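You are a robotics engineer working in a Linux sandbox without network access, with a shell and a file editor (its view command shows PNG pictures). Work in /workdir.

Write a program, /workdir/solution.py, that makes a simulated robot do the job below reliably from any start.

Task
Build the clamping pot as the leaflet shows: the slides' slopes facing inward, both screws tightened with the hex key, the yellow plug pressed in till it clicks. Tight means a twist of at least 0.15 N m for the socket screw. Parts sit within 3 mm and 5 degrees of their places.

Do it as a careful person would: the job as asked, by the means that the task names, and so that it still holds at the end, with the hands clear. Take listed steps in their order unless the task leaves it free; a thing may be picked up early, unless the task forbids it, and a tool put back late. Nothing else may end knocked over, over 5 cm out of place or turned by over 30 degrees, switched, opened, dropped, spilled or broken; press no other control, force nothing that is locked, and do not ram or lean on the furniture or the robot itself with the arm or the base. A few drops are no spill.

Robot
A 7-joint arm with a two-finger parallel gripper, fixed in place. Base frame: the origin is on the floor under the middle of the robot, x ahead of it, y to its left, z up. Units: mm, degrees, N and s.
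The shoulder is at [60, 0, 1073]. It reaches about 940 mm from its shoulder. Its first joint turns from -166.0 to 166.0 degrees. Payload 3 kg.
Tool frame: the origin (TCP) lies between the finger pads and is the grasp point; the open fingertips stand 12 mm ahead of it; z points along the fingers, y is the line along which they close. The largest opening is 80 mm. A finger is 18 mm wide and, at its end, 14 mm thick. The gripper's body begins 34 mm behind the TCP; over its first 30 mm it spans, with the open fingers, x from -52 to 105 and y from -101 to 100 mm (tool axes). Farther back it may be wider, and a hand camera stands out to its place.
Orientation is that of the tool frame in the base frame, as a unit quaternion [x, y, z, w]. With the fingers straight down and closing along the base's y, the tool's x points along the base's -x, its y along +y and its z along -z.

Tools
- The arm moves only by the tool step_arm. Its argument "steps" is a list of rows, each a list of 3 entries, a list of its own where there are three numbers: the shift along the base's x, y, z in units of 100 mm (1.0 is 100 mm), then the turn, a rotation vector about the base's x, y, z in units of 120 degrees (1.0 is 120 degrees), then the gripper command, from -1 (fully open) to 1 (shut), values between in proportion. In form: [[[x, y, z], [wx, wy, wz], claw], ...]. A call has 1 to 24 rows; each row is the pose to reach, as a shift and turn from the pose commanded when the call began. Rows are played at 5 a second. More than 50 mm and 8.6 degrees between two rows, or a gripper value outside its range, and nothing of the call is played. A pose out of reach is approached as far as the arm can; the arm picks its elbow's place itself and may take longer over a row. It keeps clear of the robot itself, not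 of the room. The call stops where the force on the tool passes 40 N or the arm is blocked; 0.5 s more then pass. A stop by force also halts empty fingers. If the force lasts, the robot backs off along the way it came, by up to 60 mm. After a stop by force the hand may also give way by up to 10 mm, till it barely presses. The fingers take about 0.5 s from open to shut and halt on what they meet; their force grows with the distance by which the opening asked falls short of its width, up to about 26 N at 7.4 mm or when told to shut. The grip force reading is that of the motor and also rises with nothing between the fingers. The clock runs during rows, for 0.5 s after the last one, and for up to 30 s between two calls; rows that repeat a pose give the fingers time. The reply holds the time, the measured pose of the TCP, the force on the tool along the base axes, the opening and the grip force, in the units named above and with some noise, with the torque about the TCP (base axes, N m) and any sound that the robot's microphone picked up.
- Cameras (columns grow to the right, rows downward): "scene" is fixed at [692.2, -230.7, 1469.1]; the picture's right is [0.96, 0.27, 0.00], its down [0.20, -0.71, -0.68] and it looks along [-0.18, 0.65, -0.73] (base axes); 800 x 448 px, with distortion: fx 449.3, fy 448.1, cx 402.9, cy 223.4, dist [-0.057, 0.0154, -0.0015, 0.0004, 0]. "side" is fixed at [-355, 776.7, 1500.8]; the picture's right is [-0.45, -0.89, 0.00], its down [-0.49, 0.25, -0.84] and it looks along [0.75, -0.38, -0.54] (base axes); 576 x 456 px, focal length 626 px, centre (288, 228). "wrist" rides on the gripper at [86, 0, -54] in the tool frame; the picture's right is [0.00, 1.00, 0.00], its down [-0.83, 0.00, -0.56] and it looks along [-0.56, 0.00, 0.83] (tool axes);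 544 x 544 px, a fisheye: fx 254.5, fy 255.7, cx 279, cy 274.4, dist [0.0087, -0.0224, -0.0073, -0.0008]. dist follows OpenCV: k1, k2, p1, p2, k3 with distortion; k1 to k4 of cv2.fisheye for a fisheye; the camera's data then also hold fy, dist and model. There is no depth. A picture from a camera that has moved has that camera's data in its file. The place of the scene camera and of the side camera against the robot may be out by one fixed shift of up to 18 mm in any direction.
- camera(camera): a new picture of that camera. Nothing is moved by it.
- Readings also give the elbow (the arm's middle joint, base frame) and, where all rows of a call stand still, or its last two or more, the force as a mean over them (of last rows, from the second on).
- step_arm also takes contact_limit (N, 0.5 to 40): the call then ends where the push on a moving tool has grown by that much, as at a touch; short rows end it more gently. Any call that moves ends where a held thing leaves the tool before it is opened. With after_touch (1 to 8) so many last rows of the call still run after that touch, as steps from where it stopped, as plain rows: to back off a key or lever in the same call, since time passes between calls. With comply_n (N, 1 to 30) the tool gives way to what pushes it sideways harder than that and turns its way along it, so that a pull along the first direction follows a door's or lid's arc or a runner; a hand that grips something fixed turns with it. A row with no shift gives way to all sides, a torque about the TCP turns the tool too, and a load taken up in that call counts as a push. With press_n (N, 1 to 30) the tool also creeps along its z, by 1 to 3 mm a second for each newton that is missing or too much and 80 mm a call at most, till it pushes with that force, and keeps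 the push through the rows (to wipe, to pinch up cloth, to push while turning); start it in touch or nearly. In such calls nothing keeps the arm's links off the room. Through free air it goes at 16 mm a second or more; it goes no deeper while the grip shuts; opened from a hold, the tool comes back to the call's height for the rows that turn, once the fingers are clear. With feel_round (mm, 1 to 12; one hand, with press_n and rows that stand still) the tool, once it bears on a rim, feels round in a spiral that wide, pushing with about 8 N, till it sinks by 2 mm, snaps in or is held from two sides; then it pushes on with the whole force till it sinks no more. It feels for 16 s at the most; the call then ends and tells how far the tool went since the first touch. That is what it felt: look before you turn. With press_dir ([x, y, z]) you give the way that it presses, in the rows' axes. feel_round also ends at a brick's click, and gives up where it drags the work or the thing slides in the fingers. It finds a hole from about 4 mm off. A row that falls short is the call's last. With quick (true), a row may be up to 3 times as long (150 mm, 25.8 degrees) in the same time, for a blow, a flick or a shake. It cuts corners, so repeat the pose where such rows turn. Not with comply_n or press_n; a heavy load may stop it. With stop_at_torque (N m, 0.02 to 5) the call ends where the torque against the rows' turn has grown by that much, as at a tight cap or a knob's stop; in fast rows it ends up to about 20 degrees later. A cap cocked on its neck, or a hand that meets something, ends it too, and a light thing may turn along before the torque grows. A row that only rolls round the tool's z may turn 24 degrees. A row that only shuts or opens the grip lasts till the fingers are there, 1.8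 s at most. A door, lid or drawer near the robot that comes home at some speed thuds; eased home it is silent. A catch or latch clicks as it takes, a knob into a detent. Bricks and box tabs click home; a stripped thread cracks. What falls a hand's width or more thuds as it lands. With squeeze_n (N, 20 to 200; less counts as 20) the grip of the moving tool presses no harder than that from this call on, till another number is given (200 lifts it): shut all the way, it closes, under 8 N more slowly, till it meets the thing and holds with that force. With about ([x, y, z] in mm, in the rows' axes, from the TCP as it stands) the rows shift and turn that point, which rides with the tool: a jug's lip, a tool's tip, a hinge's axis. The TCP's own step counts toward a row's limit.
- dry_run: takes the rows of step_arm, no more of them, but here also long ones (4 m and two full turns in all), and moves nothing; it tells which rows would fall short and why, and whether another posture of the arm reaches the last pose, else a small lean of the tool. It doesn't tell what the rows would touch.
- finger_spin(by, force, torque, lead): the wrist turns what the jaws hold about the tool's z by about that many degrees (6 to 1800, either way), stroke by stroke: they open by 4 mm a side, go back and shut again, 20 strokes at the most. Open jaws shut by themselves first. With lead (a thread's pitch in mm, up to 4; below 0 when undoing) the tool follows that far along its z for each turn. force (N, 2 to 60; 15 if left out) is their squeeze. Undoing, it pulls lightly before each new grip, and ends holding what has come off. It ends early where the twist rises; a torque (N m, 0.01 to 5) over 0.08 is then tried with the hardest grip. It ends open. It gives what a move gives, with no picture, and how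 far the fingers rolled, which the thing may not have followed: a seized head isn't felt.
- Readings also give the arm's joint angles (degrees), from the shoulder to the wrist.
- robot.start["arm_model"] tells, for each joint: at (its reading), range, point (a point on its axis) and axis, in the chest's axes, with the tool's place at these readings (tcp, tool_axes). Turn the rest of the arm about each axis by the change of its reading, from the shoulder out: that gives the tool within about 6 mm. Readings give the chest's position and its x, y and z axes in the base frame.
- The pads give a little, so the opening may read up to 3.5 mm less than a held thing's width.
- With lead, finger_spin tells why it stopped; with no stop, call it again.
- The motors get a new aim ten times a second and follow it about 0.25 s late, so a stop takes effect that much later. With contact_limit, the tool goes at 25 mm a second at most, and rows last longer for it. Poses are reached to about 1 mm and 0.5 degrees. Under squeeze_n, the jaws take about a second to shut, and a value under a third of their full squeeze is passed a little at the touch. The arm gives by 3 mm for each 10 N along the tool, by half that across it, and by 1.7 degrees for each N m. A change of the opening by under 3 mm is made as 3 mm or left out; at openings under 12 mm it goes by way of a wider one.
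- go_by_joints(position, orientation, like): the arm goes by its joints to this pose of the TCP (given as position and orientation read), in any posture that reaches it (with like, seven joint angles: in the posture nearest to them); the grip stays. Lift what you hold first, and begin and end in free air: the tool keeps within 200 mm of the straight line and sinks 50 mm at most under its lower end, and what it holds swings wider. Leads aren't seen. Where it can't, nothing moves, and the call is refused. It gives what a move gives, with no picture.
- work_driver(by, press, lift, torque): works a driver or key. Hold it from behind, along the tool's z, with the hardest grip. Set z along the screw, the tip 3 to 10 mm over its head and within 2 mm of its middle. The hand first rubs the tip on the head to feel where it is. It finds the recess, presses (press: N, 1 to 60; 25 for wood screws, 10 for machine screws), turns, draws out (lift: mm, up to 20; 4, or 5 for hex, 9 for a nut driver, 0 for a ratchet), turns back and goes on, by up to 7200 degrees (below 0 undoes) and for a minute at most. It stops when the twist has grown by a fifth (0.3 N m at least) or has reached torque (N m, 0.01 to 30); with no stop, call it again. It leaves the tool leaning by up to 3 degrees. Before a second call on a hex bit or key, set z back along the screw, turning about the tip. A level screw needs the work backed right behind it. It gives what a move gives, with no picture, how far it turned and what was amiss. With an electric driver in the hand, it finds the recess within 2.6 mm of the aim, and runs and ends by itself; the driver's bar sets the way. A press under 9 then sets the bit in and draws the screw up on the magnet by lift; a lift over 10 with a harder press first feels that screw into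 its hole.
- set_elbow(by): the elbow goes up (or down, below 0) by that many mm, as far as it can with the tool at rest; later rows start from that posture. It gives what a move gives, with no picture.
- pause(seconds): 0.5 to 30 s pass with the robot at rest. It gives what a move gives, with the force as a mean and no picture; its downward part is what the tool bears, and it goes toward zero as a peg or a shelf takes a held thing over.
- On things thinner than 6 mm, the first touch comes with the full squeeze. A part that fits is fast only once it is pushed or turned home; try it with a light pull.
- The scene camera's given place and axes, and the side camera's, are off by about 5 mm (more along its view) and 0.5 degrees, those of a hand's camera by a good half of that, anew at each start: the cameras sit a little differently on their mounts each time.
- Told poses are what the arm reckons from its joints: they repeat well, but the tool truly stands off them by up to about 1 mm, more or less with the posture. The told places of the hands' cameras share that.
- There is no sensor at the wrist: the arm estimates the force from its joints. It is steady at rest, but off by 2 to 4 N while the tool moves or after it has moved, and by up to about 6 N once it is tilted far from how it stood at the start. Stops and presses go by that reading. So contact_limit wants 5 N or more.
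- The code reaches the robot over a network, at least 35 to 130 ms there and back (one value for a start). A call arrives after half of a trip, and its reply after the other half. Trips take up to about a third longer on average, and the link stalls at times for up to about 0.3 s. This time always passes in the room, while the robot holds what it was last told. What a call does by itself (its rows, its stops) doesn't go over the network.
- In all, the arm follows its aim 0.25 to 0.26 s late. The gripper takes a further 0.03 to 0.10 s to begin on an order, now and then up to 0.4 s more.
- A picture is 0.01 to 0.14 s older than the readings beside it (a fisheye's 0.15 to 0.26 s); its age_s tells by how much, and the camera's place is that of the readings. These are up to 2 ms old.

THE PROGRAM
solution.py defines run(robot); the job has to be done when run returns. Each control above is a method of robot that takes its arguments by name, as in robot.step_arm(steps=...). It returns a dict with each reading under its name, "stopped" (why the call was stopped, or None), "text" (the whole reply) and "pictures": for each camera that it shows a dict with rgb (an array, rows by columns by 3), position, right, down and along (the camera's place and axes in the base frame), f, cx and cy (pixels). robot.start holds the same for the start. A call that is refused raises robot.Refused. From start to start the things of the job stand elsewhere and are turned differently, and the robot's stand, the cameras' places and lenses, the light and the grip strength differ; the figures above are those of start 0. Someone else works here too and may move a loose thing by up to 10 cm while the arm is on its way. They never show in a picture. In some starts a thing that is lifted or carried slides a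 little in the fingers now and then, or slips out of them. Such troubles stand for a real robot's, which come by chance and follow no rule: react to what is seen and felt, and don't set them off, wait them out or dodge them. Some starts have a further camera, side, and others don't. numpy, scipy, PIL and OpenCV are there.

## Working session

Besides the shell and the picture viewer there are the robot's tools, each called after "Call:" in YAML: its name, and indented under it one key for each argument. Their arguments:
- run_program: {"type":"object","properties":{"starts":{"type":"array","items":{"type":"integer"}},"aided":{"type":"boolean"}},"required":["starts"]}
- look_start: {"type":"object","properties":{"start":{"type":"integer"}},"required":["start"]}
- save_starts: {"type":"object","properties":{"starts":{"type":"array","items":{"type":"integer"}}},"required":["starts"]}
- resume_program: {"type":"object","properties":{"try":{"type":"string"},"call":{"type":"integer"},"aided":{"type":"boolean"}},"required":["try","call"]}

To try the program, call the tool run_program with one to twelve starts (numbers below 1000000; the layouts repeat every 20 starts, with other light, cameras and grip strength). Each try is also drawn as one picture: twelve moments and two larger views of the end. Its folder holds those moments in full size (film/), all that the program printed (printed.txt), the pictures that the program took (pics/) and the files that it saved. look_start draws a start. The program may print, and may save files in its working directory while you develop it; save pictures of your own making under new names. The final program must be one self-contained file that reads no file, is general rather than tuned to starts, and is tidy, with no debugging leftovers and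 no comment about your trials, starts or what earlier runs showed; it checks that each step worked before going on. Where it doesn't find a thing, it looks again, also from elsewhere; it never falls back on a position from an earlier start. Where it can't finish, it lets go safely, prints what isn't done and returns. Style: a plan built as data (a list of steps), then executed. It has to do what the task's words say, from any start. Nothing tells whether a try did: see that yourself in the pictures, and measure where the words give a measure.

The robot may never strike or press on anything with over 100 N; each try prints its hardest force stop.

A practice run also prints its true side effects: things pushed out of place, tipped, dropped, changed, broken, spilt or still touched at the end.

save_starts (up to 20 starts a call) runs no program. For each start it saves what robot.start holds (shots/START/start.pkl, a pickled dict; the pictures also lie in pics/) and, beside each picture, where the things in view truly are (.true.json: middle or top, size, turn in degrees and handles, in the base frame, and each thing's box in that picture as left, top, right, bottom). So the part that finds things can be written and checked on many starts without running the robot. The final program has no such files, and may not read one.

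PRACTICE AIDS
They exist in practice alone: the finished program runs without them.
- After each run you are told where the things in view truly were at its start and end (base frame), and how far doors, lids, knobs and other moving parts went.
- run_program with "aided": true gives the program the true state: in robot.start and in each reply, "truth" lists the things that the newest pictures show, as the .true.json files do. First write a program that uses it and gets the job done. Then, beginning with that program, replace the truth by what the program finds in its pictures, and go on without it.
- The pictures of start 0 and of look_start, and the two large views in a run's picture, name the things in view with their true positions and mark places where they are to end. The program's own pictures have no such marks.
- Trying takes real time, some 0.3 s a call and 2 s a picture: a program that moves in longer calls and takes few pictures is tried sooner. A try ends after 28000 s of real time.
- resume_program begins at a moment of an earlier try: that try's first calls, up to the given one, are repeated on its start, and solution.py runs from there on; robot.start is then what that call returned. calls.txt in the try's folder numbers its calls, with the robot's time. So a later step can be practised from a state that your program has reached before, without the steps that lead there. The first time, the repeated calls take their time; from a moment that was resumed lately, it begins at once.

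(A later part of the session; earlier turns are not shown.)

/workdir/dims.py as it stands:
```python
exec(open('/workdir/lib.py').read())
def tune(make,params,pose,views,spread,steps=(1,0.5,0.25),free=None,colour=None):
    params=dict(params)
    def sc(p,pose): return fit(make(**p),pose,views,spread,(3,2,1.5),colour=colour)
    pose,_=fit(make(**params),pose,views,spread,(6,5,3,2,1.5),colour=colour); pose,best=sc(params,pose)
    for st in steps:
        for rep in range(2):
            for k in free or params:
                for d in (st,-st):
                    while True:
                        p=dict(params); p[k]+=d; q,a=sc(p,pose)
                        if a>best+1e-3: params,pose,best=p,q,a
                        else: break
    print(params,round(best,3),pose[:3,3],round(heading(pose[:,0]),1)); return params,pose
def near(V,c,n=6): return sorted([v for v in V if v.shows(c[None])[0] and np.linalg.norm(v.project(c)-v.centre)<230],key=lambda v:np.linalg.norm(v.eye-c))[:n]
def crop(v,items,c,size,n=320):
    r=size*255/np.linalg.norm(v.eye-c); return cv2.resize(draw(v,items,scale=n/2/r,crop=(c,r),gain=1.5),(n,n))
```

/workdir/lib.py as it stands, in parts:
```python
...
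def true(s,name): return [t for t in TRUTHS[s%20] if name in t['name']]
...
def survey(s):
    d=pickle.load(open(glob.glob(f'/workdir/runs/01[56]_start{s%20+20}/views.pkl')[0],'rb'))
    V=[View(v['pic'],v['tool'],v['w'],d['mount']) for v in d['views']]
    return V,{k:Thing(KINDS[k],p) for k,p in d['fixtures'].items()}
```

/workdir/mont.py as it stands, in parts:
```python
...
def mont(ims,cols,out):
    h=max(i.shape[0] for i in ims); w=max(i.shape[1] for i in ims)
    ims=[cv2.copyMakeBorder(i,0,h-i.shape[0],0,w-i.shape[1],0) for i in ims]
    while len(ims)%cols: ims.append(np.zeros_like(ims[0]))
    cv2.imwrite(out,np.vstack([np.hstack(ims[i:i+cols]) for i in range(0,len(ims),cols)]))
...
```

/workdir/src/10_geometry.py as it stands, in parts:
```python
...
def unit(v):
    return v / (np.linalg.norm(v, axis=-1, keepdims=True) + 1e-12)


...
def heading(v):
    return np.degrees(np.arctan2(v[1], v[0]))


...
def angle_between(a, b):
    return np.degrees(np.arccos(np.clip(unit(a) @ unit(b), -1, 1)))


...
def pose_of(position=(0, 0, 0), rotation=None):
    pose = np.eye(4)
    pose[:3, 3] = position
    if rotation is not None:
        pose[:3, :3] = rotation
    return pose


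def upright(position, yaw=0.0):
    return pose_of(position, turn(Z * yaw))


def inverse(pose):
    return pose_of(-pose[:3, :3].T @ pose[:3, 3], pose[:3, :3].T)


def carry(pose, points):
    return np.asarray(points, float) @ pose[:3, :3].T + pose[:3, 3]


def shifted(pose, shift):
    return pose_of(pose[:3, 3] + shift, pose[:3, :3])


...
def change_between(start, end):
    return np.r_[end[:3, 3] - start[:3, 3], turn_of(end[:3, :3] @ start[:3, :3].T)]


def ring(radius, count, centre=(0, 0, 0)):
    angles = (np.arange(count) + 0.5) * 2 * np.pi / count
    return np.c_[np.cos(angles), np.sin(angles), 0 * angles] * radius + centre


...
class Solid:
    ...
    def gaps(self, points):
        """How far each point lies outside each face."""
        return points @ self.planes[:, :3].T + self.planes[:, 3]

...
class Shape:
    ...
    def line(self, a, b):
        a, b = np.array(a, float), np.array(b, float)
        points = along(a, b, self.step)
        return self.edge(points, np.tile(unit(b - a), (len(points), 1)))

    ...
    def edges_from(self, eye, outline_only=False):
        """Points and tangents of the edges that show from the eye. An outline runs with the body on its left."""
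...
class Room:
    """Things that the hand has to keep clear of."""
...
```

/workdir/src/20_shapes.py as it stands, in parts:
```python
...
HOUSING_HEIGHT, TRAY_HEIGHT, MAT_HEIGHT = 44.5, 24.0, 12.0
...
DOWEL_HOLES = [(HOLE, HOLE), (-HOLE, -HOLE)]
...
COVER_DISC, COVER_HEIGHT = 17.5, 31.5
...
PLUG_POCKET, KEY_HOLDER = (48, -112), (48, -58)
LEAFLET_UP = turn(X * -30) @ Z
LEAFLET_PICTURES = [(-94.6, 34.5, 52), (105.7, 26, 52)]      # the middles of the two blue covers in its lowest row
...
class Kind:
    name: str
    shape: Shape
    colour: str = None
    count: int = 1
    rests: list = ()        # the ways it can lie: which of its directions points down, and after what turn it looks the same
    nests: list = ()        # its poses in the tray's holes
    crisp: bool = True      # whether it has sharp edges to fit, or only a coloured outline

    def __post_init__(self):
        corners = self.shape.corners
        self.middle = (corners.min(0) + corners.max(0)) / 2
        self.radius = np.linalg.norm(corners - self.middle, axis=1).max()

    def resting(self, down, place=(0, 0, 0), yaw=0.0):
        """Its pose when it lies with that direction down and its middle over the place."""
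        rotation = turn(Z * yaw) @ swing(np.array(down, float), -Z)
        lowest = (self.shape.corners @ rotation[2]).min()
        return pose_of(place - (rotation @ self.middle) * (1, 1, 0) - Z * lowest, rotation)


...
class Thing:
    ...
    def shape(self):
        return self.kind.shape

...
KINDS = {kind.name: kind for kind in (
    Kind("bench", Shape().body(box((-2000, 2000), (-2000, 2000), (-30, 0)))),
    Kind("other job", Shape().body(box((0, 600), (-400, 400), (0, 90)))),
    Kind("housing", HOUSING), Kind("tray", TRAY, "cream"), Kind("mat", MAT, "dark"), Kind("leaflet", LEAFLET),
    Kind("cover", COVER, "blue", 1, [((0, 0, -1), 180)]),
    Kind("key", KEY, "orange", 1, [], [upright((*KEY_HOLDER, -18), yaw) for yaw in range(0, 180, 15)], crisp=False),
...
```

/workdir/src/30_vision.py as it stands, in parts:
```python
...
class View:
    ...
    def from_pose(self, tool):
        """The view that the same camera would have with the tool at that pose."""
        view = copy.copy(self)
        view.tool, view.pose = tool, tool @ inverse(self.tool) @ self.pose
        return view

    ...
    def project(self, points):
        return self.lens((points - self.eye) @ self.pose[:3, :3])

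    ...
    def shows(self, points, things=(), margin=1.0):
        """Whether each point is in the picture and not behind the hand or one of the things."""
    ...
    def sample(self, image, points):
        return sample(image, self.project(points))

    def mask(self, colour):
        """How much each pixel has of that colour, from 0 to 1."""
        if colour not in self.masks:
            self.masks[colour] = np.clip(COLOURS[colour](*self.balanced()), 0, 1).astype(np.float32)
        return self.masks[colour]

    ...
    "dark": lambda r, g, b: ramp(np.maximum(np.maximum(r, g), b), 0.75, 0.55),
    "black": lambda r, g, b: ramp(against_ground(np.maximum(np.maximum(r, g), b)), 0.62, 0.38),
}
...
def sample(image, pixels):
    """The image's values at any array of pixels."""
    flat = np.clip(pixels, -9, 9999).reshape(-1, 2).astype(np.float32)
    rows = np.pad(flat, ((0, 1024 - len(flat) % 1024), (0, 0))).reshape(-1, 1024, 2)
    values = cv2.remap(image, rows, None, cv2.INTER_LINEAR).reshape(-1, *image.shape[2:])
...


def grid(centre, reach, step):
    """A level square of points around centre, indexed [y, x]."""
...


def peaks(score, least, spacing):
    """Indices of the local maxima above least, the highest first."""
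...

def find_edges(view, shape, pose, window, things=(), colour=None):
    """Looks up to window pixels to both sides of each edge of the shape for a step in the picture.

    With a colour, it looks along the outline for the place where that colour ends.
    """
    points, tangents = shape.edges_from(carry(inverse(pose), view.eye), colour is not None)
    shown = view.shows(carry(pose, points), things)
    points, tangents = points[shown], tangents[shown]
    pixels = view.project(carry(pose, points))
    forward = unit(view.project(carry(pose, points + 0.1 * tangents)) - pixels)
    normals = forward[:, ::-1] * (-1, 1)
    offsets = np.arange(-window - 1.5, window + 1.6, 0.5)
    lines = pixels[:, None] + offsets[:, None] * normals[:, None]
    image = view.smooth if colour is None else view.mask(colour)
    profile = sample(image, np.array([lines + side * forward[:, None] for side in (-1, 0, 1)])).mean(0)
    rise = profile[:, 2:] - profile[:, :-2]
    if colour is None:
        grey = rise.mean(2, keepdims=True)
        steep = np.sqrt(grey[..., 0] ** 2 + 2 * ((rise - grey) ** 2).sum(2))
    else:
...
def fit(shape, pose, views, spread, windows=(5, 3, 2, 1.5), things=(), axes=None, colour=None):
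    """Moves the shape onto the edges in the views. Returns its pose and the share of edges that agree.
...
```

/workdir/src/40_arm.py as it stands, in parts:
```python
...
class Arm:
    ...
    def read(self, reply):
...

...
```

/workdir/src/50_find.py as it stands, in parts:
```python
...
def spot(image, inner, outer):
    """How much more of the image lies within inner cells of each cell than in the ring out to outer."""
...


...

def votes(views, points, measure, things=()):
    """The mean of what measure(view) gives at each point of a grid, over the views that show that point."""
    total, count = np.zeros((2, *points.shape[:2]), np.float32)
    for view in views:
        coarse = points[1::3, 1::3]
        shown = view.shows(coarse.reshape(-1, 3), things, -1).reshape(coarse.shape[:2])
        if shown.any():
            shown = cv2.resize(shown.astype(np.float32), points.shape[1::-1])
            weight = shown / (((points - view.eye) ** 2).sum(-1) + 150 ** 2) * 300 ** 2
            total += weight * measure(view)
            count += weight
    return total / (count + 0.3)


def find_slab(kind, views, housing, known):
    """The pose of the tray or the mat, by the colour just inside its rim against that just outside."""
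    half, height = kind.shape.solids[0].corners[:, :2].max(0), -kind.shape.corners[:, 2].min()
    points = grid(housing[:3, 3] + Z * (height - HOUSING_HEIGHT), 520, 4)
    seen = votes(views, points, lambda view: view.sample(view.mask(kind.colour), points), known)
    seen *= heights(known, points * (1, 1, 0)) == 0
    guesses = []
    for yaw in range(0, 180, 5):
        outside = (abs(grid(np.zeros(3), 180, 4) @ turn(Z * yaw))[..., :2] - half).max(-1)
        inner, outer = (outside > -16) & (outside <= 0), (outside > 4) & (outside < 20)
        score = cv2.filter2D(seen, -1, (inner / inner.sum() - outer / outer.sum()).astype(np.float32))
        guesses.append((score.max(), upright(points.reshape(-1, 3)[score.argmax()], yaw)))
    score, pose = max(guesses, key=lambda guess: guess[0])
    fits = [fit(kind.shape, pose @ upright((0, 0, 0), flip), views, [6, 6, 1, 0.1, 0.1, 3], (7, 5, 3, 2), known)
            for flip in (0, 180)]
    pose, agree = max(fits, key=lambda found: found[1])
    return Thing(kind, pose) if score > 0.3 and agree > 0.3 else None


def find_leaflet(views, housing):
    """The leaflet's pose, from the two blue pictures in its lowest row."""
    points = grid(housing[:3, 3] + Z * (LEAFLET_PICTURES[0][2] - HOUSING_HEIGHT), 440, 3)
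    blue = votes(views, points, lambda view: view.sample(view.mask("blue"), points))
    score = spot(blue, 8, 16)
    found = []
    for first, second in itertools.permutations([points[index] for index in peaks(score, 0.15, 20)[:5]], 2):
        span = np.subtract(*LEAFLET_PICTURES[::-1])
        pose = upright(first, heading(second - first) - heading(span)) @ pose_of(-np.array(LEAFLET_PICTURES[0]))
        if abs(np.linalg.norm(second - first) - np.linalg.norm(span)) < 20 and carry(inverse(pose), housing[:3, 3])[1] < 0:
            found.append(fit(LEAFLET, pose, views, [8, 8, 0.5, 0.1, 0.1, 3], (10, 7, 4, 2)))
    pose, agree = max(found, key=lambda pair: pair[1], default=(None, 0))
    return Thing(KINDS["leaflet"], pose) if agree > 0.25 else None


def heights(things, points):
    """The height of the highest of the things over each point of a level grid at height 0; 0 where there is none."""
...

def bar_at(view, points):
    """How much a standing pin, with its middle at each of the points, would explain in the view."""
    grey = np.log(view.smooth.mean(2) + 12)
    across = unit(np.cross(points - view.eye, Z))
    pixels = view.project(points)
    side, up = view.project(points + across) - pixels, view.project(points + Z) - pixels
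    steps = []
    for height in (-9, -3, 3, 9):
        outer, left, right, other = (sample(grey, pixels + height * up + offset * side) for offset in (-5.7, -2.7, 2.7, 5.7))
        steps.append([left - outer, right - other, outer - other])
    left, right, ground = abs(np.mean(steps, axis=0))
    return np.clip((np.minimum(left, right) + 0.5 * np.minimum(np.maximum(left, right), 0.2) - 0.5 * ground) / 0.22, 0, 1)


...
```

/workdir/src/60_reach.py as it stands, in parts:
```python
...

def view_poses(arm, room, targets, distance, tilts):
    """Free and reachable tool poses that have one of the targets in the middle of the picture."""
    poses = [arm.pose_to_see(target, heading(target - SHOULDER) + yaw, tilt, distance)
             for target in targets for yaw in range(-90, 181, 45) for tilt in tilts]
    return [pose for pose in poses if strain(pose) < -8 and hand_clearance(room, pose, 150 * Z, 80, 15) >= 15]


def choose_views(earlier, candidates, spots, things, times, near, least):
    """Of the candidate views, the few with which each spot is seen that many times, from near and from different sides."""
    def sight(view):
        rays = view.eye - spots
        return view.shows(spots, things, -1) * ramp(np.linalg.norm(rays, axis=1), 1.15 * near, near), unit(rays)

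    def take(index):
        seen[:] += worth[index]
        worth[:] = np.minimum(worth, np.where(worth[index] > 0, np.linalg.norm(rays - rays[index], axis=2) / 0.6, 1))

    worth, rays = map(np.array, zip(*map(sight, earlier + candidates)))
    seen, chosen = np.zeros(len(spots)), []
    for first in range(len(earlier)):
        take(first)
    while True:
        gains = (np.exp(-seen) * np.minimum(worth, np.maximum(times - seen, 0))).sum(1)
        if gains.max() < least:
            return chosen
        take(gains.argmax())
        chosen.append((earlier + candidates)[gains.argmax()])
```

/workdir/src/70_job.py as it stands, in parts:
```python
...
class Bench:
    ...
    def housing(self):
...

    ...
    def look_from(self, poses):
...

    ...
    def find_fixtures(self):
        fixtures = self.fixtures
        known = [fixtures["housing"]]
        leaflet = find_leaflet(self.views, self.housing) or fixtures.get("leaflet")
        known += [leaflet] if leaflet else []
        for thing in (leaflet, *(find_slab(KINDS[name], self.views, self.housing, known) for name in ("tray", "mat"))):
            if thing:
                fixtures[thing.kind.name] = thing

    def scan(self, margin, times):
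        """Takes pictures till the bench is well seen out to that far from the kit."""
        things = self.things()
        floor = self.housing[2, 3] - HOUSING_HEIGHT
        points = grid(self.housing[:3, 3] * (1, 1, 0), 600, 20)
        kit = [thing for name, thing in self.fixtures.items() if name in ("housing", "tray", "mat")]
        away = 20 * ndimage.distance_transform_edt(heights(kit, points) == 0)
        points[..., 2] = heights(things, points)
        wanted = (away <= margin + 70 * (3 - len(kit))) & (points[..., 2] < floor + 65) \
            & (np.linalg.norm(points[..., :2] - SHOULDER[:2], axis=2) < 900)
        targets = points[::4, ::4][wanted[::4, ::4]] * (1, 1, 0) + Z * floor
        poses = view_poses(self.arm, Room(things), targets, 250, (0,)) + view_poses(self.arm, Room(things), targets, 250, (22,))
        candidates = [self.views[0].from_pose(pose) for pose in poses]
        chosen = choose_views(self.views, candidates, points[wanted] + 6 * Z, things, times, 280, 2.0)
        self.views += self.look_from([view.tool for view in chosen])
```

View /tmp/a.png

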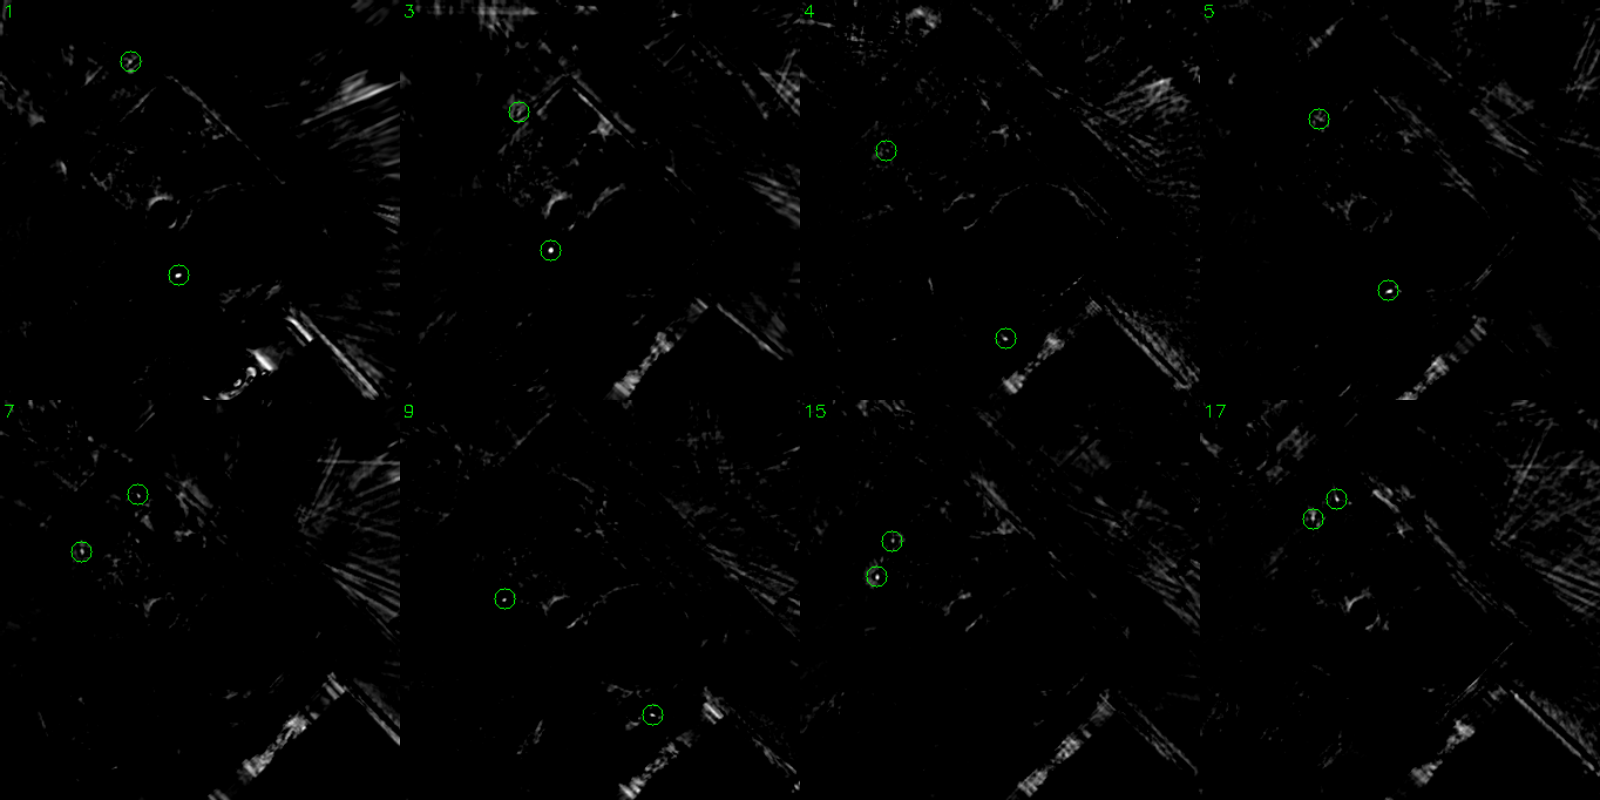

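```bash
cd /workdir && python3 - <<'E'
p='/workdir/src/30_vision.py'; s=open(p).read()
s=s.replace("b)), 0.62, 0.38),","b)), 0.72, 0.18),")
open(p,'w').write(s)

p='/workdir/src/20_shapes.py'; s=open(p).read()
s=s.replace('''    crisp: bool = True      # whether it has sharp edges to fit, or only a coloured outline
''','''    crisp: bool = True      # whether it has sharp edges to fit, or only a coloured outline
    greens: list = ()       # points of it that are green
''')
s=s.replace('''[((0, 0, -1), 180)]),''','''[((0, 0, -1), 180)],
         greens=np.vstack([ring(6, 12, (*hole, COVER_DISC)) for hole in DOWEL_HOLES])),''')
open(p,'w').write(s)

p='/workdir/src/50_find.py'; s=open(p).read()
i=s.index('def bar_at(')
s=s[:i]+'''def pin_at(view, points):
    """How well the sides and the rim of a pin that stood on each of the points would match the edges in the view."""
    grey = np.log(view.smooth.mean(2) + 12)
    slopes = np.dstack([cv2.Sobel(grey, -1, 1, 0), cv2.Sobel(grey, -1, 0, 1)]) / 0.2

    def edge(pixels, outward):
        slope, outward = np.mean([sample(slopes, at) for at in pixels], axis=0), unit(outward)
        return -(slope * outward).sum(-1), abs(slope[..., 0] * outward[..., 1] - slope[..., 1] * outward[..., 0])

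    across = unit(np.cross(points - view.eye, Z))
    foot, top = view.project(points), view.project(points + 30 * Z)
    side, back = (view.project(points + 30 * Z + way) - top for way in (across, np.cross(Z, across)))
    sides = [edge([foot + (top - foot) * share + way for share in (0.15, 0.4, 0.65, 0.9)], way) for way in (-3.8 * side, 3.8 * side)]
    rim = [edge([top + way], way) for way in (x * side + y * back for x, y, _ in ring(3.8, 8))]
    return (np.mean([np.clip(abs(fall) - askew, -1, 1) for fall, askew in sides], axis=0)
            + np.mean([np.clip(fall - askew / 2, -1, 1) for fall, askew in rim], axis=0))


def likely_places(kind, views, centre, reach, supports, others):
    """Points on the bench or on a support over which a part of that kind may lie, the likeliest first."""
    step = 4 if kind.radius > 22 else 2 if kind.colour else 1.5
    points = grid(np.r_[centre[:2], 0], reach, step)
    free = heights(others, points) == 0
    points[..., 2] = heights(supports, points)
    middles = points + Z * carry(kind.resting(kind.rests[0][0]), kind.middle)[2]
    if kind.colour is None:
        seen = votes(views, middles, lambda view, at: pin_at(view, at - 15 * Z), supports + others)
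        score = spot(np.maximum(seen, 0), 1, 4)
    else:
        seen = votes(views, middles, lambda view, at: view.sample(view.mask(kind.colour), at), supports + others)
        score = spot(seen, 0.55 * kind.radius / step, 1.25 * kind.radius / step)
    score *= free & (points[..., 2] < points[..., 2].min() + 70)
    return [points[index] for index in peaks(score, 0.1, 0.8 * kind.radius / step)]


def fill(kind, poses, view):
    """For each pose, how much more of the kind's colour lies inside its outline than just outside."""
    size = int(1.6 * kind.radius * view.focal[0] / np.linalg.norm(poses[0][:3, 3] - view.eye)) + 5
    corner = view.project(carry(poses[0], kind.middle)) - size
    colour = sample(view.mask(kind.colour), corner + np.dstack(np.mgrid[:2 * size, :2 * size][::-1]))
    scores = []
    for pose in poses:
        inside = np.zeros(colour.shape, np.uint8)
        for solid in kind.shape.solids:
            pixels = (view.project(carry(pose, solid.corners)) - corner) * 16
            cv2.fillConvexPoly(inside, cv2.convexHull(pixels.astype(np.int32)), 1, shift=4)
        outside = cv2.dilate(inside, np.ones((7, 7))) - inside
        green = view.sample(view.mask("green"), carry(pose, kind.greens)).mean() if len(kind.greens) else 0
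        scores.append(cv2.mean(colour, inside)[0] - cv2.mean(colour, outside)[0] + green)
    return np.array(scores)


def contrast(kind, pose, views, things):
    """How much more of the kind's colour lies just inside the outline than just outside, where that shows."""
    steps = [np.zeros(1)]
    for view in views:
        points, pixels, _, normals = outline(view, kind.shape, pose, things, True)
        steps.append(sample(view.mask(kind.colour), pixels - 2.5 * normals) - sample(view.mask(kind.colour), pixels + 2.5 * normals))
    return max(np.concatenate(steps).mean(), 0)


def best_views(views, point, things, count=4):
    """The nearest views that show the point, from different directions."""
    chosen = []
    for view in sorted(views, key=lambda view: np.linalg.norm(view.eye - point)):
        if len(chosen) < count and view.shows(point + ring(3, 4), things, -1).all() \\
                and all(angle_between(view.eye - point, other.eye - point) > 10 for other in chosen):
            chosen.append(view)
    return chosen


def settle(kind, pose, views, things, tilt=0.7):
    """Fits a part that is near that pose. Returns its pose and a score from 0 to 1."""
    spread = [3, 3, 1.5 * tilt, tilt, tilt, 10]
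    if kind.colour:
        pose, agree = fit(kind.shape, pose, views, spread, (7, 4, 2.5), things, colour=kind.colour)
    if kind.crisp:
        pose, agree = fit(kind.shape, pose, views, spread, (2, 1.5) if kind.colour else (4, 2.5, 1.5), things)
    return pose, agree * (np.sqrt(contrast(kind, pose, views, things)) if kind.colour else 1)


def ranked(kind, poses, views, count):
    """The poses whose outlines best hold the kind's colour, no two of them alike."""
    chosen = []
    for index in np.argsort(-np.mean([fill(kind, poses, view) for view in views], axis=0)):
        if len(chosen) < count and all(np.linalg.norm(change_between(poses[index], other)[3:]) > 25 for other in chosen):
            chosen.append(poses[index])
    return chosen


def identify(kind, poses, views, things):
    """Of these poses, which share a middle, the one that best explains the views, fitted; with its score."""
    middle = carry(poses[0], kind.middle)
    views = best_views(views, middle + Z * 0.6 * np.ptp(kind.shape.corners @ poses[0][2, :3]) / 2, things)
    if len(views) < 2:
        return poses[0], 0
    if kind.colour and len(poses) > 1:
        pose, score = settle(kind, ranked(kind, poses, views, 1)[0], views, things)
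        if score < 0.1:
            return pose, score
        shift = (carry(pose, kind.middle) - middle) * (1, 1, 0)
        poses = ranked(kind, [shifted(pose, shift) for pose in poses], views, 1 + len(poses) // 16)
    return max((settle(kind, pose, views, things) for pose in poses), key=lambda found: found[1])


def overlap(thing, other):
    """Whether the two would fill the same space."""
    return any((solid.gaps(carry(inverse(a.pose), b.middle)) < 2).all()
               for a, b in ((thing, other), (other, thing)) for solid in a.shape.solids)


def detect(kind, views, centre, reach, supports, others):
    """The parts of that kind within reach of the centre, with their scores, the best first."""
    nests = [tray.pose @ nest for tray in supports if tray.kind.name == "tray" for nest in kind.nests]
    guesses = [list(poses) for place, poses in itertools.groupby(nests, key=lambda pose: tuple(pose[:2, 3].round()))
               if np.abs(place - centre[:2]).max() < reach]
    for place in likely_places(kind, views, centre, reach, supports, others)[:2 * kind.count + 4] if kind.rests else []:
        guesses.append([kind.resting(down, place, yaw) for down, period in kind.rests[:None if kind.colour else 1]
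                        for yaw in range(0, period or 1, 15 if kind.radius < 30 else 5)])
    found = []
    for pose, score in sorted((identify(kind, poses, views, supports + others) for poses in guesses), key=lambda pair: -pair[1]):
        thing = Thing(kind, pose)
        if score > 0.2 and not any(overlap(thing, other) for other in others + [other for _, other in found]):
            found.append((score, thing))
    return found
'''
i=s.index('def votes('); j=s.index('def find_slab(')
s=s[:i]+'''def votes(views, points, measure, things=(), near=np.inf):
    """The mean of measure(view, points) at each point of a grid, over the views that show that point."""
    total, count = np.zeros((2, *points.shape[:2]), np.float32)
    coarse = points[1::3, 1::3]
    for view in views:
        distance = np.linalg.norm(coarse - view.eye, axis=-1)
        weight = 300 ** 2 / (distance ** 2 + 150 ** 2) * (distance < near)
        weight[weight > 0] *= view.shows(coarse[weight > 0], things, -1)
        weight = cv2.resize(weight, points.shape[1::-1])
        if weight.any():
            total[weight > 0] += weight[weight > 0] * measure(view, points[weight > 0])
            count += weight
    return total / (count + 0.3)


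def colour_at(colour):
    return lambda view, points: view.sample(view.mask(colour), points)


'''+s[j:]
s=s.replace('lambda view: view.sample(view.mask(kind.colour), points), known)','colour_at(kind.colour), known)').replace('lambda view: view.sample(view.mask("blue"), points))','colour_at("blue"))')
s=s.replace('lambda view, at: view.sample(view.mask(kind.colour), at), supports + others)','colour_at(kind.colour), supports + others, 340)').replace('pin_at(view, at - 15 * Z), supports + others)','pin_at(view, at - 15 * Z), supports + others, 280)')
open(p,'w').write(s)

p='/workdir/src/30_vision.py'; s=open(p).read()
old=s[s.index("    points, tangents = shape.edges_from(carry(inverse(pose), view.eye), colour is not None)"):s.index("    offsets = np.arange(-window - 1.5")]
s=s.replace(old,"    points, pixels, forward, normals = outline(view, shape, pose, things, colour is not None)\n")
s=s.replace('def find_edges(','''def outline(view, shape, pose, things, outline_only):
    """The shape's edges that show in the view: their points, their pixels, and the ways along and across them."""
    points, tangents = shape.edges_from(carry(inverse(pose), view.eye), outline_only)
    shown = view.shows(carry(pose, points), things)
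    points, tangents = points[shown], tangents[shown]
    pixels = view.project(carry(pose, points))
    forward = unit(view.project(carry(pose, points + 0.1 * tangents)) - pixels)
    return points, pixels, forward, forward[:, ::-1] * (-1, 1)


def find_edges(''')
open(p,'w').write(s)

p='/workdir/src/70_job.py'; s=open(p).read()
i=s.index('    def scan(self')
s=s[:i]+'''    def look_at(self, spots, targets, distance, earlier, times, least, but=None):
        """New pictures, till the spots have been seen that many times from about that distance."""
        things = self.things(but)
        poses = view_poses(self.arm, Room(self.things()), targets, distance)
        candidates = [self.views[0].from_pose(pose) for pose in poses]
        chosen = choose_views(earlier, candidates, spots, things, times, 1.2 * distance, least)
        return self.look_from([view.tool for view in chosen])

    def scan(self, margin, distance, times):
        """Takes pictures till the bench is well seen out to that far from the kit."""
        floor = self.housing[2, 3] - HOUSING_HEIGHT
        points = grid(self.housing[:3, 3] * (1, 1, 0), 600, 20)
        kit = [thing for name, thing in self.fixtures.items() if name in ("housing", "tray", "mat")]
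        away = 20 * ndimage.distance_transform_edt(heights(kit, points) == 0)
        points[..., 2] = heights(list(self.fixtures.values()), points)
        wanted = (away <= margin + 70 * (3 - len(kit))) & (points[..., 2] < floor + 65) \\
            & (np.linalg.norm(points[..., :2] - SHOULDER[:2], axis=2) < 900)
        targets = points[::4, ::4][wanted[::4, ::4]] * (1, 1, 0) + Z * floor
        self.views += self.look_at(points[wanted] + 6 * Z, targets, distance, self.views, times, 3.0)

    def look_closely(self, thing):
        spots = thing.middle + ring(0.7 * thing.kind.radius, 6) + Z * 0.5 * (carry(thing.pose, thing.shape.corners)[:, 2].max() - thing.middle[2])
        for distance in 110 + thing.kind.radius * np.array([1, 3, 6]):
            views = self.look_at(spots, [thing.middle], distance, [], 2.5, 0.3, thing)
            if len(views) > 1:
                break
        return views

    def take_stock(self, names):
        supports = list(self.fixtures.values())
        self.loose = [thing for thing in self.loose if thing.kind.name not in names]
        for name in names:
            found = detect(KINDS[name], self.views, self.housing[:3, 3], 420, supports, self.fitted + self.loose)
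            self.loose += [thing for _, thing in found[:KINDS[name].count]]
'''
open(p,'w').write(s)
p='/workdir/src/60_reach.py'; s=open(p).read()
s=s.replace('targets, distance, tilts):','targets, distance):').replace('for tilt in tilts]','for tilt in (-15, 0, 20)]')
s=s.replace('''    worth, rays = map(''','''    if not candidates:
        return []
    worth, rays = map(''')
open(p,'w').write(s)
E
OMP_NUM_THREADS=1 python3 evaldet.py all
```

```text
0 8s cov  MISS | key 54 | plu 80 | bus 49 | sli 79 74 71 61(y-4) | spr 82 79 71 70 | scr 67 25(t180/0) 21:5 | pin 73 68 32X
1 12s cov  MISS | key 80 | plu 94 | bus 52 33X | sli 79 75 72 69 47X | spr 82 80 76 73 | scr 68 29X 25X MISS | pin 73 43X 41X MISS
2 10s cov  MISS | key 55 | plu 89 | bus  MISS | sli 83 82 66 52X 41(t180/90) | spr 74 71 71 66 | scr 77 74 32(t178/0) | pin 83 78 40X
3 11s cov  MISS | key 49 | plu 84 | bus 21X MISS | sli 70:2 61 60:3(t136/0)(y175) 50 43X | spr 66 63 55 52 | scr 48 24X 23X MISS | pin 63 56 47X
4 11s cov  MISS | key 64 | plu 84 | bus 47 | sli 78 77 67 63 55X | spr 76 72 72 67 | scr 72 66 30(t179/0) | pin 43X 38X 34X MISS MISS
5 11s cov  MISS | key 45 | plu 85 | bus 65 | sli 71 67 53(t179/0) 53X 43X MISS | spr 75 68 63 62 | scr 69 68 21X | pin 75 36X 32X MISS
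6 11s cov  MISS | key 57 | plu 91 | bus 22X MISS | sli 76 76 71 69 49X | spr 77 70 68 66 | scr 68 26(t180/0) 24X MISS | pin 78 74 56X
7 10s cov  MISS | key 67 | plu 92 | bus 48 | sli 80 74 71 70 49X | spr 77 76 75 73 | scr 70 62 26X | pin 69 65 43X
8 12s cov  MISS | key 76 | plu 89 | bus 47 | sli 79 77 68 66 48X | spr 76 75 75 66 | scr 70 56 26(t180/0) | pin 77 43X 43X MISS
9 11s cov  MISS | key 52 | plu 96 | bus 54 | sli 79 71 68 67 49X | spr 72 71 71 67 | scr 70 58 26(t180/0) | pin 67X 67 60
10 11s cov  MISS | key 57 | plu 93 | bus 49 | sli 74 69(y-5) 65 65 51X | spr 73 68 63 61 | scr 37:3 32:7 23X | pin 81 74 48X
11 10s cov  MISS | key 70 | plu 84 | bus 51 | sli 73 73 71 71 51X | spr 75 73 72 68 | scr 73 70 26(t180/0) | pin 78 48X 47X MISS
12 11s cov  MISS | key 43 | plu 92 | bus  MISS | sli 73 70 68 62 59X | spr 76 76 74 74 | scr 68 32:7 25(t180/0) | pin 43X 40X 30X MISS MISS
13 11s cov  MISS | key 43 | plu 90 | bus 57 26X | sli 77 76 75 73 50X | spr 71 71 69 65 | scr 75 33:5 29(t179/0) | pin 74 69 36X
14 10s cov  MISS | key 86 | plu 86 | bus 54 | sli 79 78 70 66 43X | spr 72 71 67 64 | scr 65 62 26(t179/0) | pin 80 77 55X
15 9s cov  MISS | key 62 | plu 89 | bus 58 | sli 85 78 76 75 54X | spr 82 80 79 79 | scr 78 35:3 25(t180/0) | pin 71 70 53X
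16 10s cov  MISS | key 51 | plu 59:3(t0/24) | bus  MISS | sli 74 70 66 62 40X | spr 74 70 66 63 | scr 59 51 26(t179/0) | pin 63 47X 42X MISS
17 9s cov  MISS | key 44 | plu 95 | bus 62 31X | sli 67 65 65 63X 62 | spr 83 82 81 79 | scr 67 25X 23(t179/0) MISS | pin 66 60 47X
18 10s cov  MISS | key 54 | plu  MISS | bus 62 | sli 75 71 71 68 44X | spr 73 71 69 65 | scr 20X MISS MISS | pin 71 58 54X
19 11s cov  MISS | key 60 | plu 93 | bus 59 | sli 84 82 76 76 59X | spr 79 77 75 75 | scr 79 64 26(t179/0) | pin 76 74 47X
```

```bash
cd /workdir && cat > /tmp/t.py <<'E'
exec(open('/workdir/dims.py').read())
for s,n in ((0,'cover'),(2,'bush'),(6,'bush'),(18,'plug'),(10,'screw'),(18,'screw')):
    V,F=survey(s); sup=list(F.values()); k=KINDS[n]; T=true(s,n)
    P=likely_places(k,V,F['housing'].pose[:3,3],400,sup,[])
    print(s,n,[(np.round(min((p-t['centre'] for t in T),key=np.linalg.norm),0)).tolist() for p in P[:6]])
    for t in T:
      c=np.array(t['centre']); 
      if not P: continue
      place=min(P,key=lambda p:np.linalg.norm(p-c))
      poses=[k.resting(down, place, yaw) for down, period in k.rests for yaw in range(0, period or 1, 15)]
      W=best_views(V,c+Z*4,sup); print('  views',[round(np.linalg.norm(v.eye-c)) for v in W])
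      for p in ranked(k,poses,W,3):
        q,sc=settle(k,p,W,sup); print('  ',carry(p,k.middle)-c,carry(q,k.middle)-c,round(angle_between(q[:3,2],Z)),round(heading(q[:,2])),round(sc,2),round(contrast(k,q,W,sup),2))
E
python3 /tmp/t.py
```

```text
0 cover [[15.0, -28.0, -16.0], [15.0, 28.0, -16.0], [35.0, 144.0, 25.0], [-125.0, 280.0, -10.0]]
  views [184, 202, 206, 247]
   [ 14.5  -27.65  -0.08] [ 14.   -26.7   -0.19] 0 162 0.02 0.04
   [ 14.5  -27.65  -0.08] [ 13.92 -26.42   0.35] 0 142 0.02 0.05
   [ 14.5  -27.65  -0.08] [ 14.08 -26.38   0.49] 0 -99 0.02 0.04
2 bush [[2.0, -5.0, -15.0], [-374.0, -69.0, -39.0], [104.0, 199.0, -18.0], [156.0, 167.0, 1.0], [-12.0, -53.0, -15.0], [6.0, 297.0, -5.0]]
  views [163, 206, 218, 220]
   [ 2.13 -4.66 -0.21] [ 1.28 -5.66 -0.4 ] 90 13 0.16 0.3
   [ 2.13 -4.66  0.17] [-0.64  0.54  1.63] 2 -85 0.57 0.66
   [ 2.13 -4.66 -0.21] [-1.47 -3.23  0.61] 89 165 0.16 0.34
6 bush [[14.0, 296.0, -4.0], [-40.0, -24.0, -15.0], [-28.0, 338.0, -4.0], [-6.0, 6.0, -15.0], [-286.0, -78.0, -39.0], [-296.0, 266.0, -27.0]]
  views [180, 238, 238, 240]
   [-5.74  5.75 -0.71] [-4.17  5.43 -0.67] 90 40 0.19 0.31
   [-5.74  5.75 -0.71] [-3.79  5.03 -0.47] 90 20 0.13 0.22
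   [-5.74  5.75 -0.71] [-3.93  3.24 -1.4 ] 90 58 0.18 0.31
18 plug [[-127.0, 522.0, 3.0], [-209.0, 430.0, 3.0], [-177.0, 486.0, 3.0], [-235.0, 374.0, 3.0], [-349.0, 620.0, -9.0], [-387.0, 580.0, -9.0]]
  views [220, 235, 275, 309]
   [-9.13  4.32  1.65] [ 0.82 -0.02 -0.09] 0 16 0.58 0.77
10 screw [[-7.0, 0.0, -4.0], [10.0, 4.0, -4.0], [38.0, 454.0, 39.0], [-103.0, 290.0, 19.0], [-91.0, 302.0, 48.0], [-47.0, 258.0, 46.0]]
  views [234, 246, 294, 294]
   [9.54 4.04 1.57] [8.04 3.55 0.32] 83 -138 0.19 0.35
   [9.54 4.04 1.57] [7.12 2.65 0.74] 82 32 0.32 0.46
   [9.54 4.04 1.57] [ 8.53  4.25 -2.16] 83 -158 0.18 0.26
  views [207, 216, 252, 266]
   [-7.46  0.04  1.62] [-5.86  0.69  1.61] 82 14 0.21 0.28
   [-7.46  0.04 12.09] [-9.91 -2.63 11.44] 180 -32 0.2 0.32
   [-7.46  0.04  1.62] [-4.52 -1.29 -0.22] 82 -166 0.31 0.42
18 screw [[-7.0, -6.0, -5.0], [-69.0, 282.0, 38.0], [-23.0, 234.0, 39.0], [-167.0, -95.0, 19.0], [-9.0, -1.0, -5.0], [-427.0, -146.0, -3.0]]
  views [190, 217, 233, 238]
   [-7.13 -5.68 11.6 ] [-8.39 -7.36 11.68] 179 -6 0.11 0.18
   [-7.13 -5.68  1.14] [-4.43 -4.26 -1.23] 82 26 0.19 0.34
   [-7.13 -5.68  1.14] [-3.24 -2.89 -0.06] 82 -147 0.16 0.33
  views [211, 246, 272, 273]
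   [4.87 1.32 1.13] [ 0.79 -0.25 -0.09] 81 -169 0.64 0.69
   [4.87 1.32 1.13] [-0.03 -0.27 -0.22] 82 19 0.24 0.42
   [4.87 1.32 1.13] [ 3.74  0.28 -0.71] 82 -168 0.35 0.57
```

```bash
cd /workdir && python3 - <<'E'
p='/workdir/src/50_find.py'; s=open(p).read()
i=s.index('def fill('); j=s.index('def contrast(')
s=s[:i]+'''def fill(kind, poses, shifts, view):
    """For each pose and shift, how much more of the kind's colour lies inside the outline than just outside."""
    middle = carry(poses[0], kind.middle)
    centre = view.project(middle)
    moves = view.project(middle + shifts) - centre
    size = int(abs(view.project(middle + kind.radius * box((-1, 1), (-1, 1), (-1, 1)) * 0.85) - centre).max()) + 5
    slack = int(abs(moves).max()) + 2
    colour = sample(view.mask(kind.colour), centre + np.dstack(np.mgrid[:2 * (size + slack), :2 * (size + slack)][::-1]) - size - slack)
    scores = []
    for pose in poses:
        inside = np.zeros((2 * size, 2 * size), np.float32)
        for solid in kind.shape.solids:
            pixels = (view.project(carry(pose, solid.corners)) - centre + size) * 16
            cv2.fillConvexPoly(inside, cv2.convexHull(pixels.astype(np.int32)), 1, shift=4)
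        outside = cv2.dilate(inside, np.ones((7, 7))) - inside
        score = sample(cv2.matchTemplate(colour, inside / inside.sum() - outside / outside.sum(), cv2.TM_CCORR), moves + slack)
        if len(kind.greens):
            score += view.sample(view.mask("green"), carry(pose, kind.greens)[:, None] + shifts).mean(0)
        scores.append(score)
    return np.array(scores)


'''+s[j:]
i=s.index('def ranked('); j=s.index('def overlap(')
s=s[:i]+'''def identify(kind, poses, views, things):
    """Of these poses, which share a middle, the one that best explains the views, fitted; with its score."""
    middle = carry(poses[0], kind.middle)
    views = best_views(views, middle + Z * 0.3 * np.ptp(kind.shape.corners @ poses[0][2, :3]), things)
    if len(views) < 2:
        return poses[0], 0
    if kind.colour and len(poses) > 1:
        shifts = grid(np.zeros(3), 10, 1.25).reshape(-1, 3)
        scores = np.mean([fill(kind, poses, shifts, view) for view in views], axis=0)
        if scores.max() < 0.2:
            return poses[0], 0
        ranked, poses = [shifted(poses[i], shifts[scores[i].argmax()]) for i in np.argsort(-scores.max(1))], []
        for pose in ranked:
            if len(poses) < 2 + len(ranked) // 24 and all(np.linalg.norm(change_between(pose, other)[3:]) > 25 for other in poses):
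                poses.append(pose)
    return max((settle(kind, pose, views, things) for pose in poses), key=lambda found: found[1])


'''+s[j:]
s=s.replace('''        score = spot(seen, 0.55 * kind.radius / step, 1.25 * kind.radius / step)''','''        size = np.sqrt(np.prod(np.ptp(carry(lying, kind.shape.corners), axis=0)[:2])) / 2
        score = spot(seen, size / step, (1.3 * size + 6) / step)''')
s=s.replace('''    middles = points + Z * carry(kind.resting(kind.rests[0][0]), kind.middle)[2]''','''    lying = kind.resting(kind.rests[0][0])
    middles = points + Z * carry(lying, kind.middle)[2]''')
s=s.replace("15 if kind.radius < 30 else 5)","15 if kind.radius < 30 else 6)")
open(p,'w').write(s)
E
OMP_NUM_THREADS=1 python3 evaldet.py all cover,key,plug,bush,slide,screw
```

```text
0 9s cov 61 | key 55 | plu 80 | bus 49 | sli 80 73 71 60(y-5) | scr 67 47 25(t180/0)
1 13s cov 67(y4) | key 80 | plu 94 | bus 52 26X | sli 80 75 72 69 41X | scr 68 56 24X
2 12s cov 75 | key 56 | plu 89 | bus 57 | sli 84 83 82 66 52X | scr 77 74 32(t178/0)
3 10s cov 59(y-5) | key 49 | plu 84 | bus 59 20X | sli 70:2 61 55 50 44X | scr 65 56 25X
4 11s cov 65(y85) | key 64 | plu 84 | bus 47 | sli 79 77 66 65X 62 | scr 72 66 30(t179/0)
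5 11s cov 66 | key 46 | plu 90 | bus 65 | sli 71 68 55:3(t89/0)(y-108) 52X 43X MISS | scr 69 67 27X
6 11s cov 79 | key 57 | plu 91 | bus 60 | sli 76 76 71 68 53X | scr 74 68 35X
7 9s cov 71 | key 68 | plu 92 | bus 48 | sli 80 74 71 70 52X | scr 70 62 44X
8 10s cov 68 | key 75 | plu 89 | bus 47 | sli 79 77 69 66 48X | scr 70 56 46X
9 9s cov 66(y-5) | key 52 | plu 96 | bus 55 | sli 79 71 68 68 50X | scr 70 58 26(t180/0)
10 10s cov 67 | key 58 | plu 93 | bus 49 | sli 74 68 65 65 52X | scr 77 66 32X
11 10s cov 75 | key 70 | plu 84 | bus 51 | sli 73 73 72 71 54X | scr 73 70 30:8(t82/0)
12 9s cov 78 | key 41 | plu 92 | bus 61 24X | sli 74 70 69 62X 60 | scr 68 51 31X
13 9s cov 75 | key 40 | plu 90 21X | bus 61 22X | sli 77 76 76 73 53X | scr 75 67 29(t180/0)
14 10s cov 65(y-4) | key 87 | plu 87:3 | bus 53 24X | sli 79 78 69 66 44X | scr 65 62 33X
15 10s cov 80 | key 62 | plu 89 | bus 58 | sli 85 78 75 74 54X | scr 78 70 26X
16 9s cov 67 | key 49 | plu 60:3(t0/24) | bus 47 | sli 74 70 69X 68 62 | scr 59 51 28X
17 10s cov 63 | key 43 | plu 95 | bus 58 27X | sli 68 65 65 62X 62 | scr 67 61 34X
18 10s cov 69 | key 54 | plu 84 | bus 62 | sli 76 71 70 68 47X | scr 64 60X 53
19 10s cov 77 | key 60 | plu 93 | bus 61 | sli 84 81 77 76 58X | scr 79 63 23X
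```

```bash
cd /workdir && python3 - <<'E'
p='/workdir/src/50_find.py'; s=open(p).read()
s=s.replace('''            score += view.sample(view.mask("green"), carry(pose, kind.greens)[:, None] + shifts).mean(0)''','''            score += view.sample(view.mask("green") - view.mask(kind.colour) + 1, carry(pose, kind.greens)[:, None] + shifts).mean(0)''')
s=s.replace("(2, 1.5) if kind.colour else (4, 2.5, 1.5), things)","(3.5, 2, 1.5), things)")
open(p,'w').write(s)
p='/workdir/src/70_job.py'; s=open(p).read()
s=s.replace('''                fixtures[thing.kind.name] = thing
''','''                fixtures[thing.kind.name] = thing
        if leaflet and "mat" in fixtures:
            mat = fixtures["mat"].pose[:3, 3] - Z * MAT_HEIGHT
            outward = leaflet.pose[:3, 0] * np.sign(leaflet.pose[:3, 0] @ (mat - self.housing[:3, 3]))
            fixtures["other job"] = Thing(KINDS["other job"], upright(mat + OWN_SPACE * outward, heading(outward)))
''')
open(p,'w').write(s)
p='/workdir/src/20_shapes.py'; s=open(p).read()
s=s.replace('''LEAFLET_UP =''','''OWN_SPACE = 205.0            # farther than this beyond the middle of the mat, the bench belongs to another job
LEAFLET_UP =''')
open(p,'w').write(s)
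E
cat > /tmp/t.py <<'E'
exec(open('/workdir/dims.py').read())
ims=[]
for s in range(20):
    V,F=survey(s); L=F['leaflet'].pose; m=F['mat'].pose[:3,3]*(1,1,0)+Z*750
    P=carry(pose_of(m,L[:3,:3]),grid(np.array([-130.,0,0]),230,1.6)[::-1])
    im=np.dstack([votes(V,P,lambda v,p:v.sample(v.image[...,c],p),[F['housing']]) for c in (2,1,0)])
    im=np.clip(im*1.5,0,255).astype(np.uint8); x=int((230+130-205)/1.6); cv2.line(im,(x,0),(x,400),(0,255,0)); cv2.putText(im,str(s),(2,14),0,.5,(0,255,0)); ims.append(im)
mont(ims,5,'/tmp/a.png')
E
python3 /tmp/t.py; OMP_NUM_THREADS=1 python3 evaldet.py all cover,plug,bush,slide,screw | cut -c1-130
```

```text
0 8s cov 62 | plu 80 | bus 49 | sli 80 74 72 61 | scr 58 51 24:2(t179/0)
1 12s cov 67(y-4) | plu 87 | bus 52 26X | sli 80 75 72 69 44X | scr 68 56 24X
2 12s cov 78 | plu 86 | bus 56 | sli 84 83 83 68 52X | scr 77 74 32(t177/0)
3 11s cov 58(y-5) | plu 82 | bus 59 21X | sli 71:3 60 55 50 44X | scr 65 56 26X
4 12s cov 65(y-4) | plu 71 | bus 47 | sli 78 77 67 67X 64 | scr 72 66 30(t179/0)
5 12s cov 66 | plu 75 | bus 65 | sli 72 68 56X 55:3(t90/0)(y-105) 47X MISS | scr 69 67 27X
6 11s cov 81 | plu 80 | bus 59 | sli 76 76 71 69 54X | scr 67 65 35X
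7 9s cov 75 | plu 89 | bus 47 | sli 80 74 72 71 55X | scr 70 43X 42
8 11s cov 69 | plu 89 | bus 47 21X | sli 79 77 68 65 50X | scr 71 56 46X
9 9s cov 66(y-5) | plu 86 | bus 55 | sli 79 73 67 67 50X | scr 70 57 26(t180/0)
10 10s cov 71 | plu 80 | bus 49 | sli 74 70 66 64 52X | scr 77 67 33X
11 11s cov 75 | plu 83 | bus 50 | sli 75 74 73 71 58X | scr 69 67 27(t180/0)
12 10s cov 78 | plu 78 | bus 61 23X | sli 76 70 70 64 60X | scr 68 52 29X
13 10s cov 82 | plu 67 21X | bus 62 22X | sli 77 76 75 74 52X | scr 75 67 29(t180/0)
14 11s cov 67 | plu 87:3 | bus 54 25X | sli 78 78 71 66 46X | scr 65 62 32X
15 10s cov 81 | plu 82 | bus 62 | sli 85 78 76 75 57X | scr 78 70 27X
16 10s cov 68 | plu 60:3(t0/24) | bus 48 | sli 74 71X 71 62 62 | scr 59 52 27X
17 10s cov 64 | plu 87 | bus 58 28X | sli 67 66 66 64X 63 | scr 68 61 34X
18 10s cov 70 | plu 59 | bus 62 | sli 75 73 71 68 49X | scr 64 56X 53
19 10s cov 77 | plu 92 | bus 61 | sli 83 82 78 76 60X | scr 79 63 25X
```

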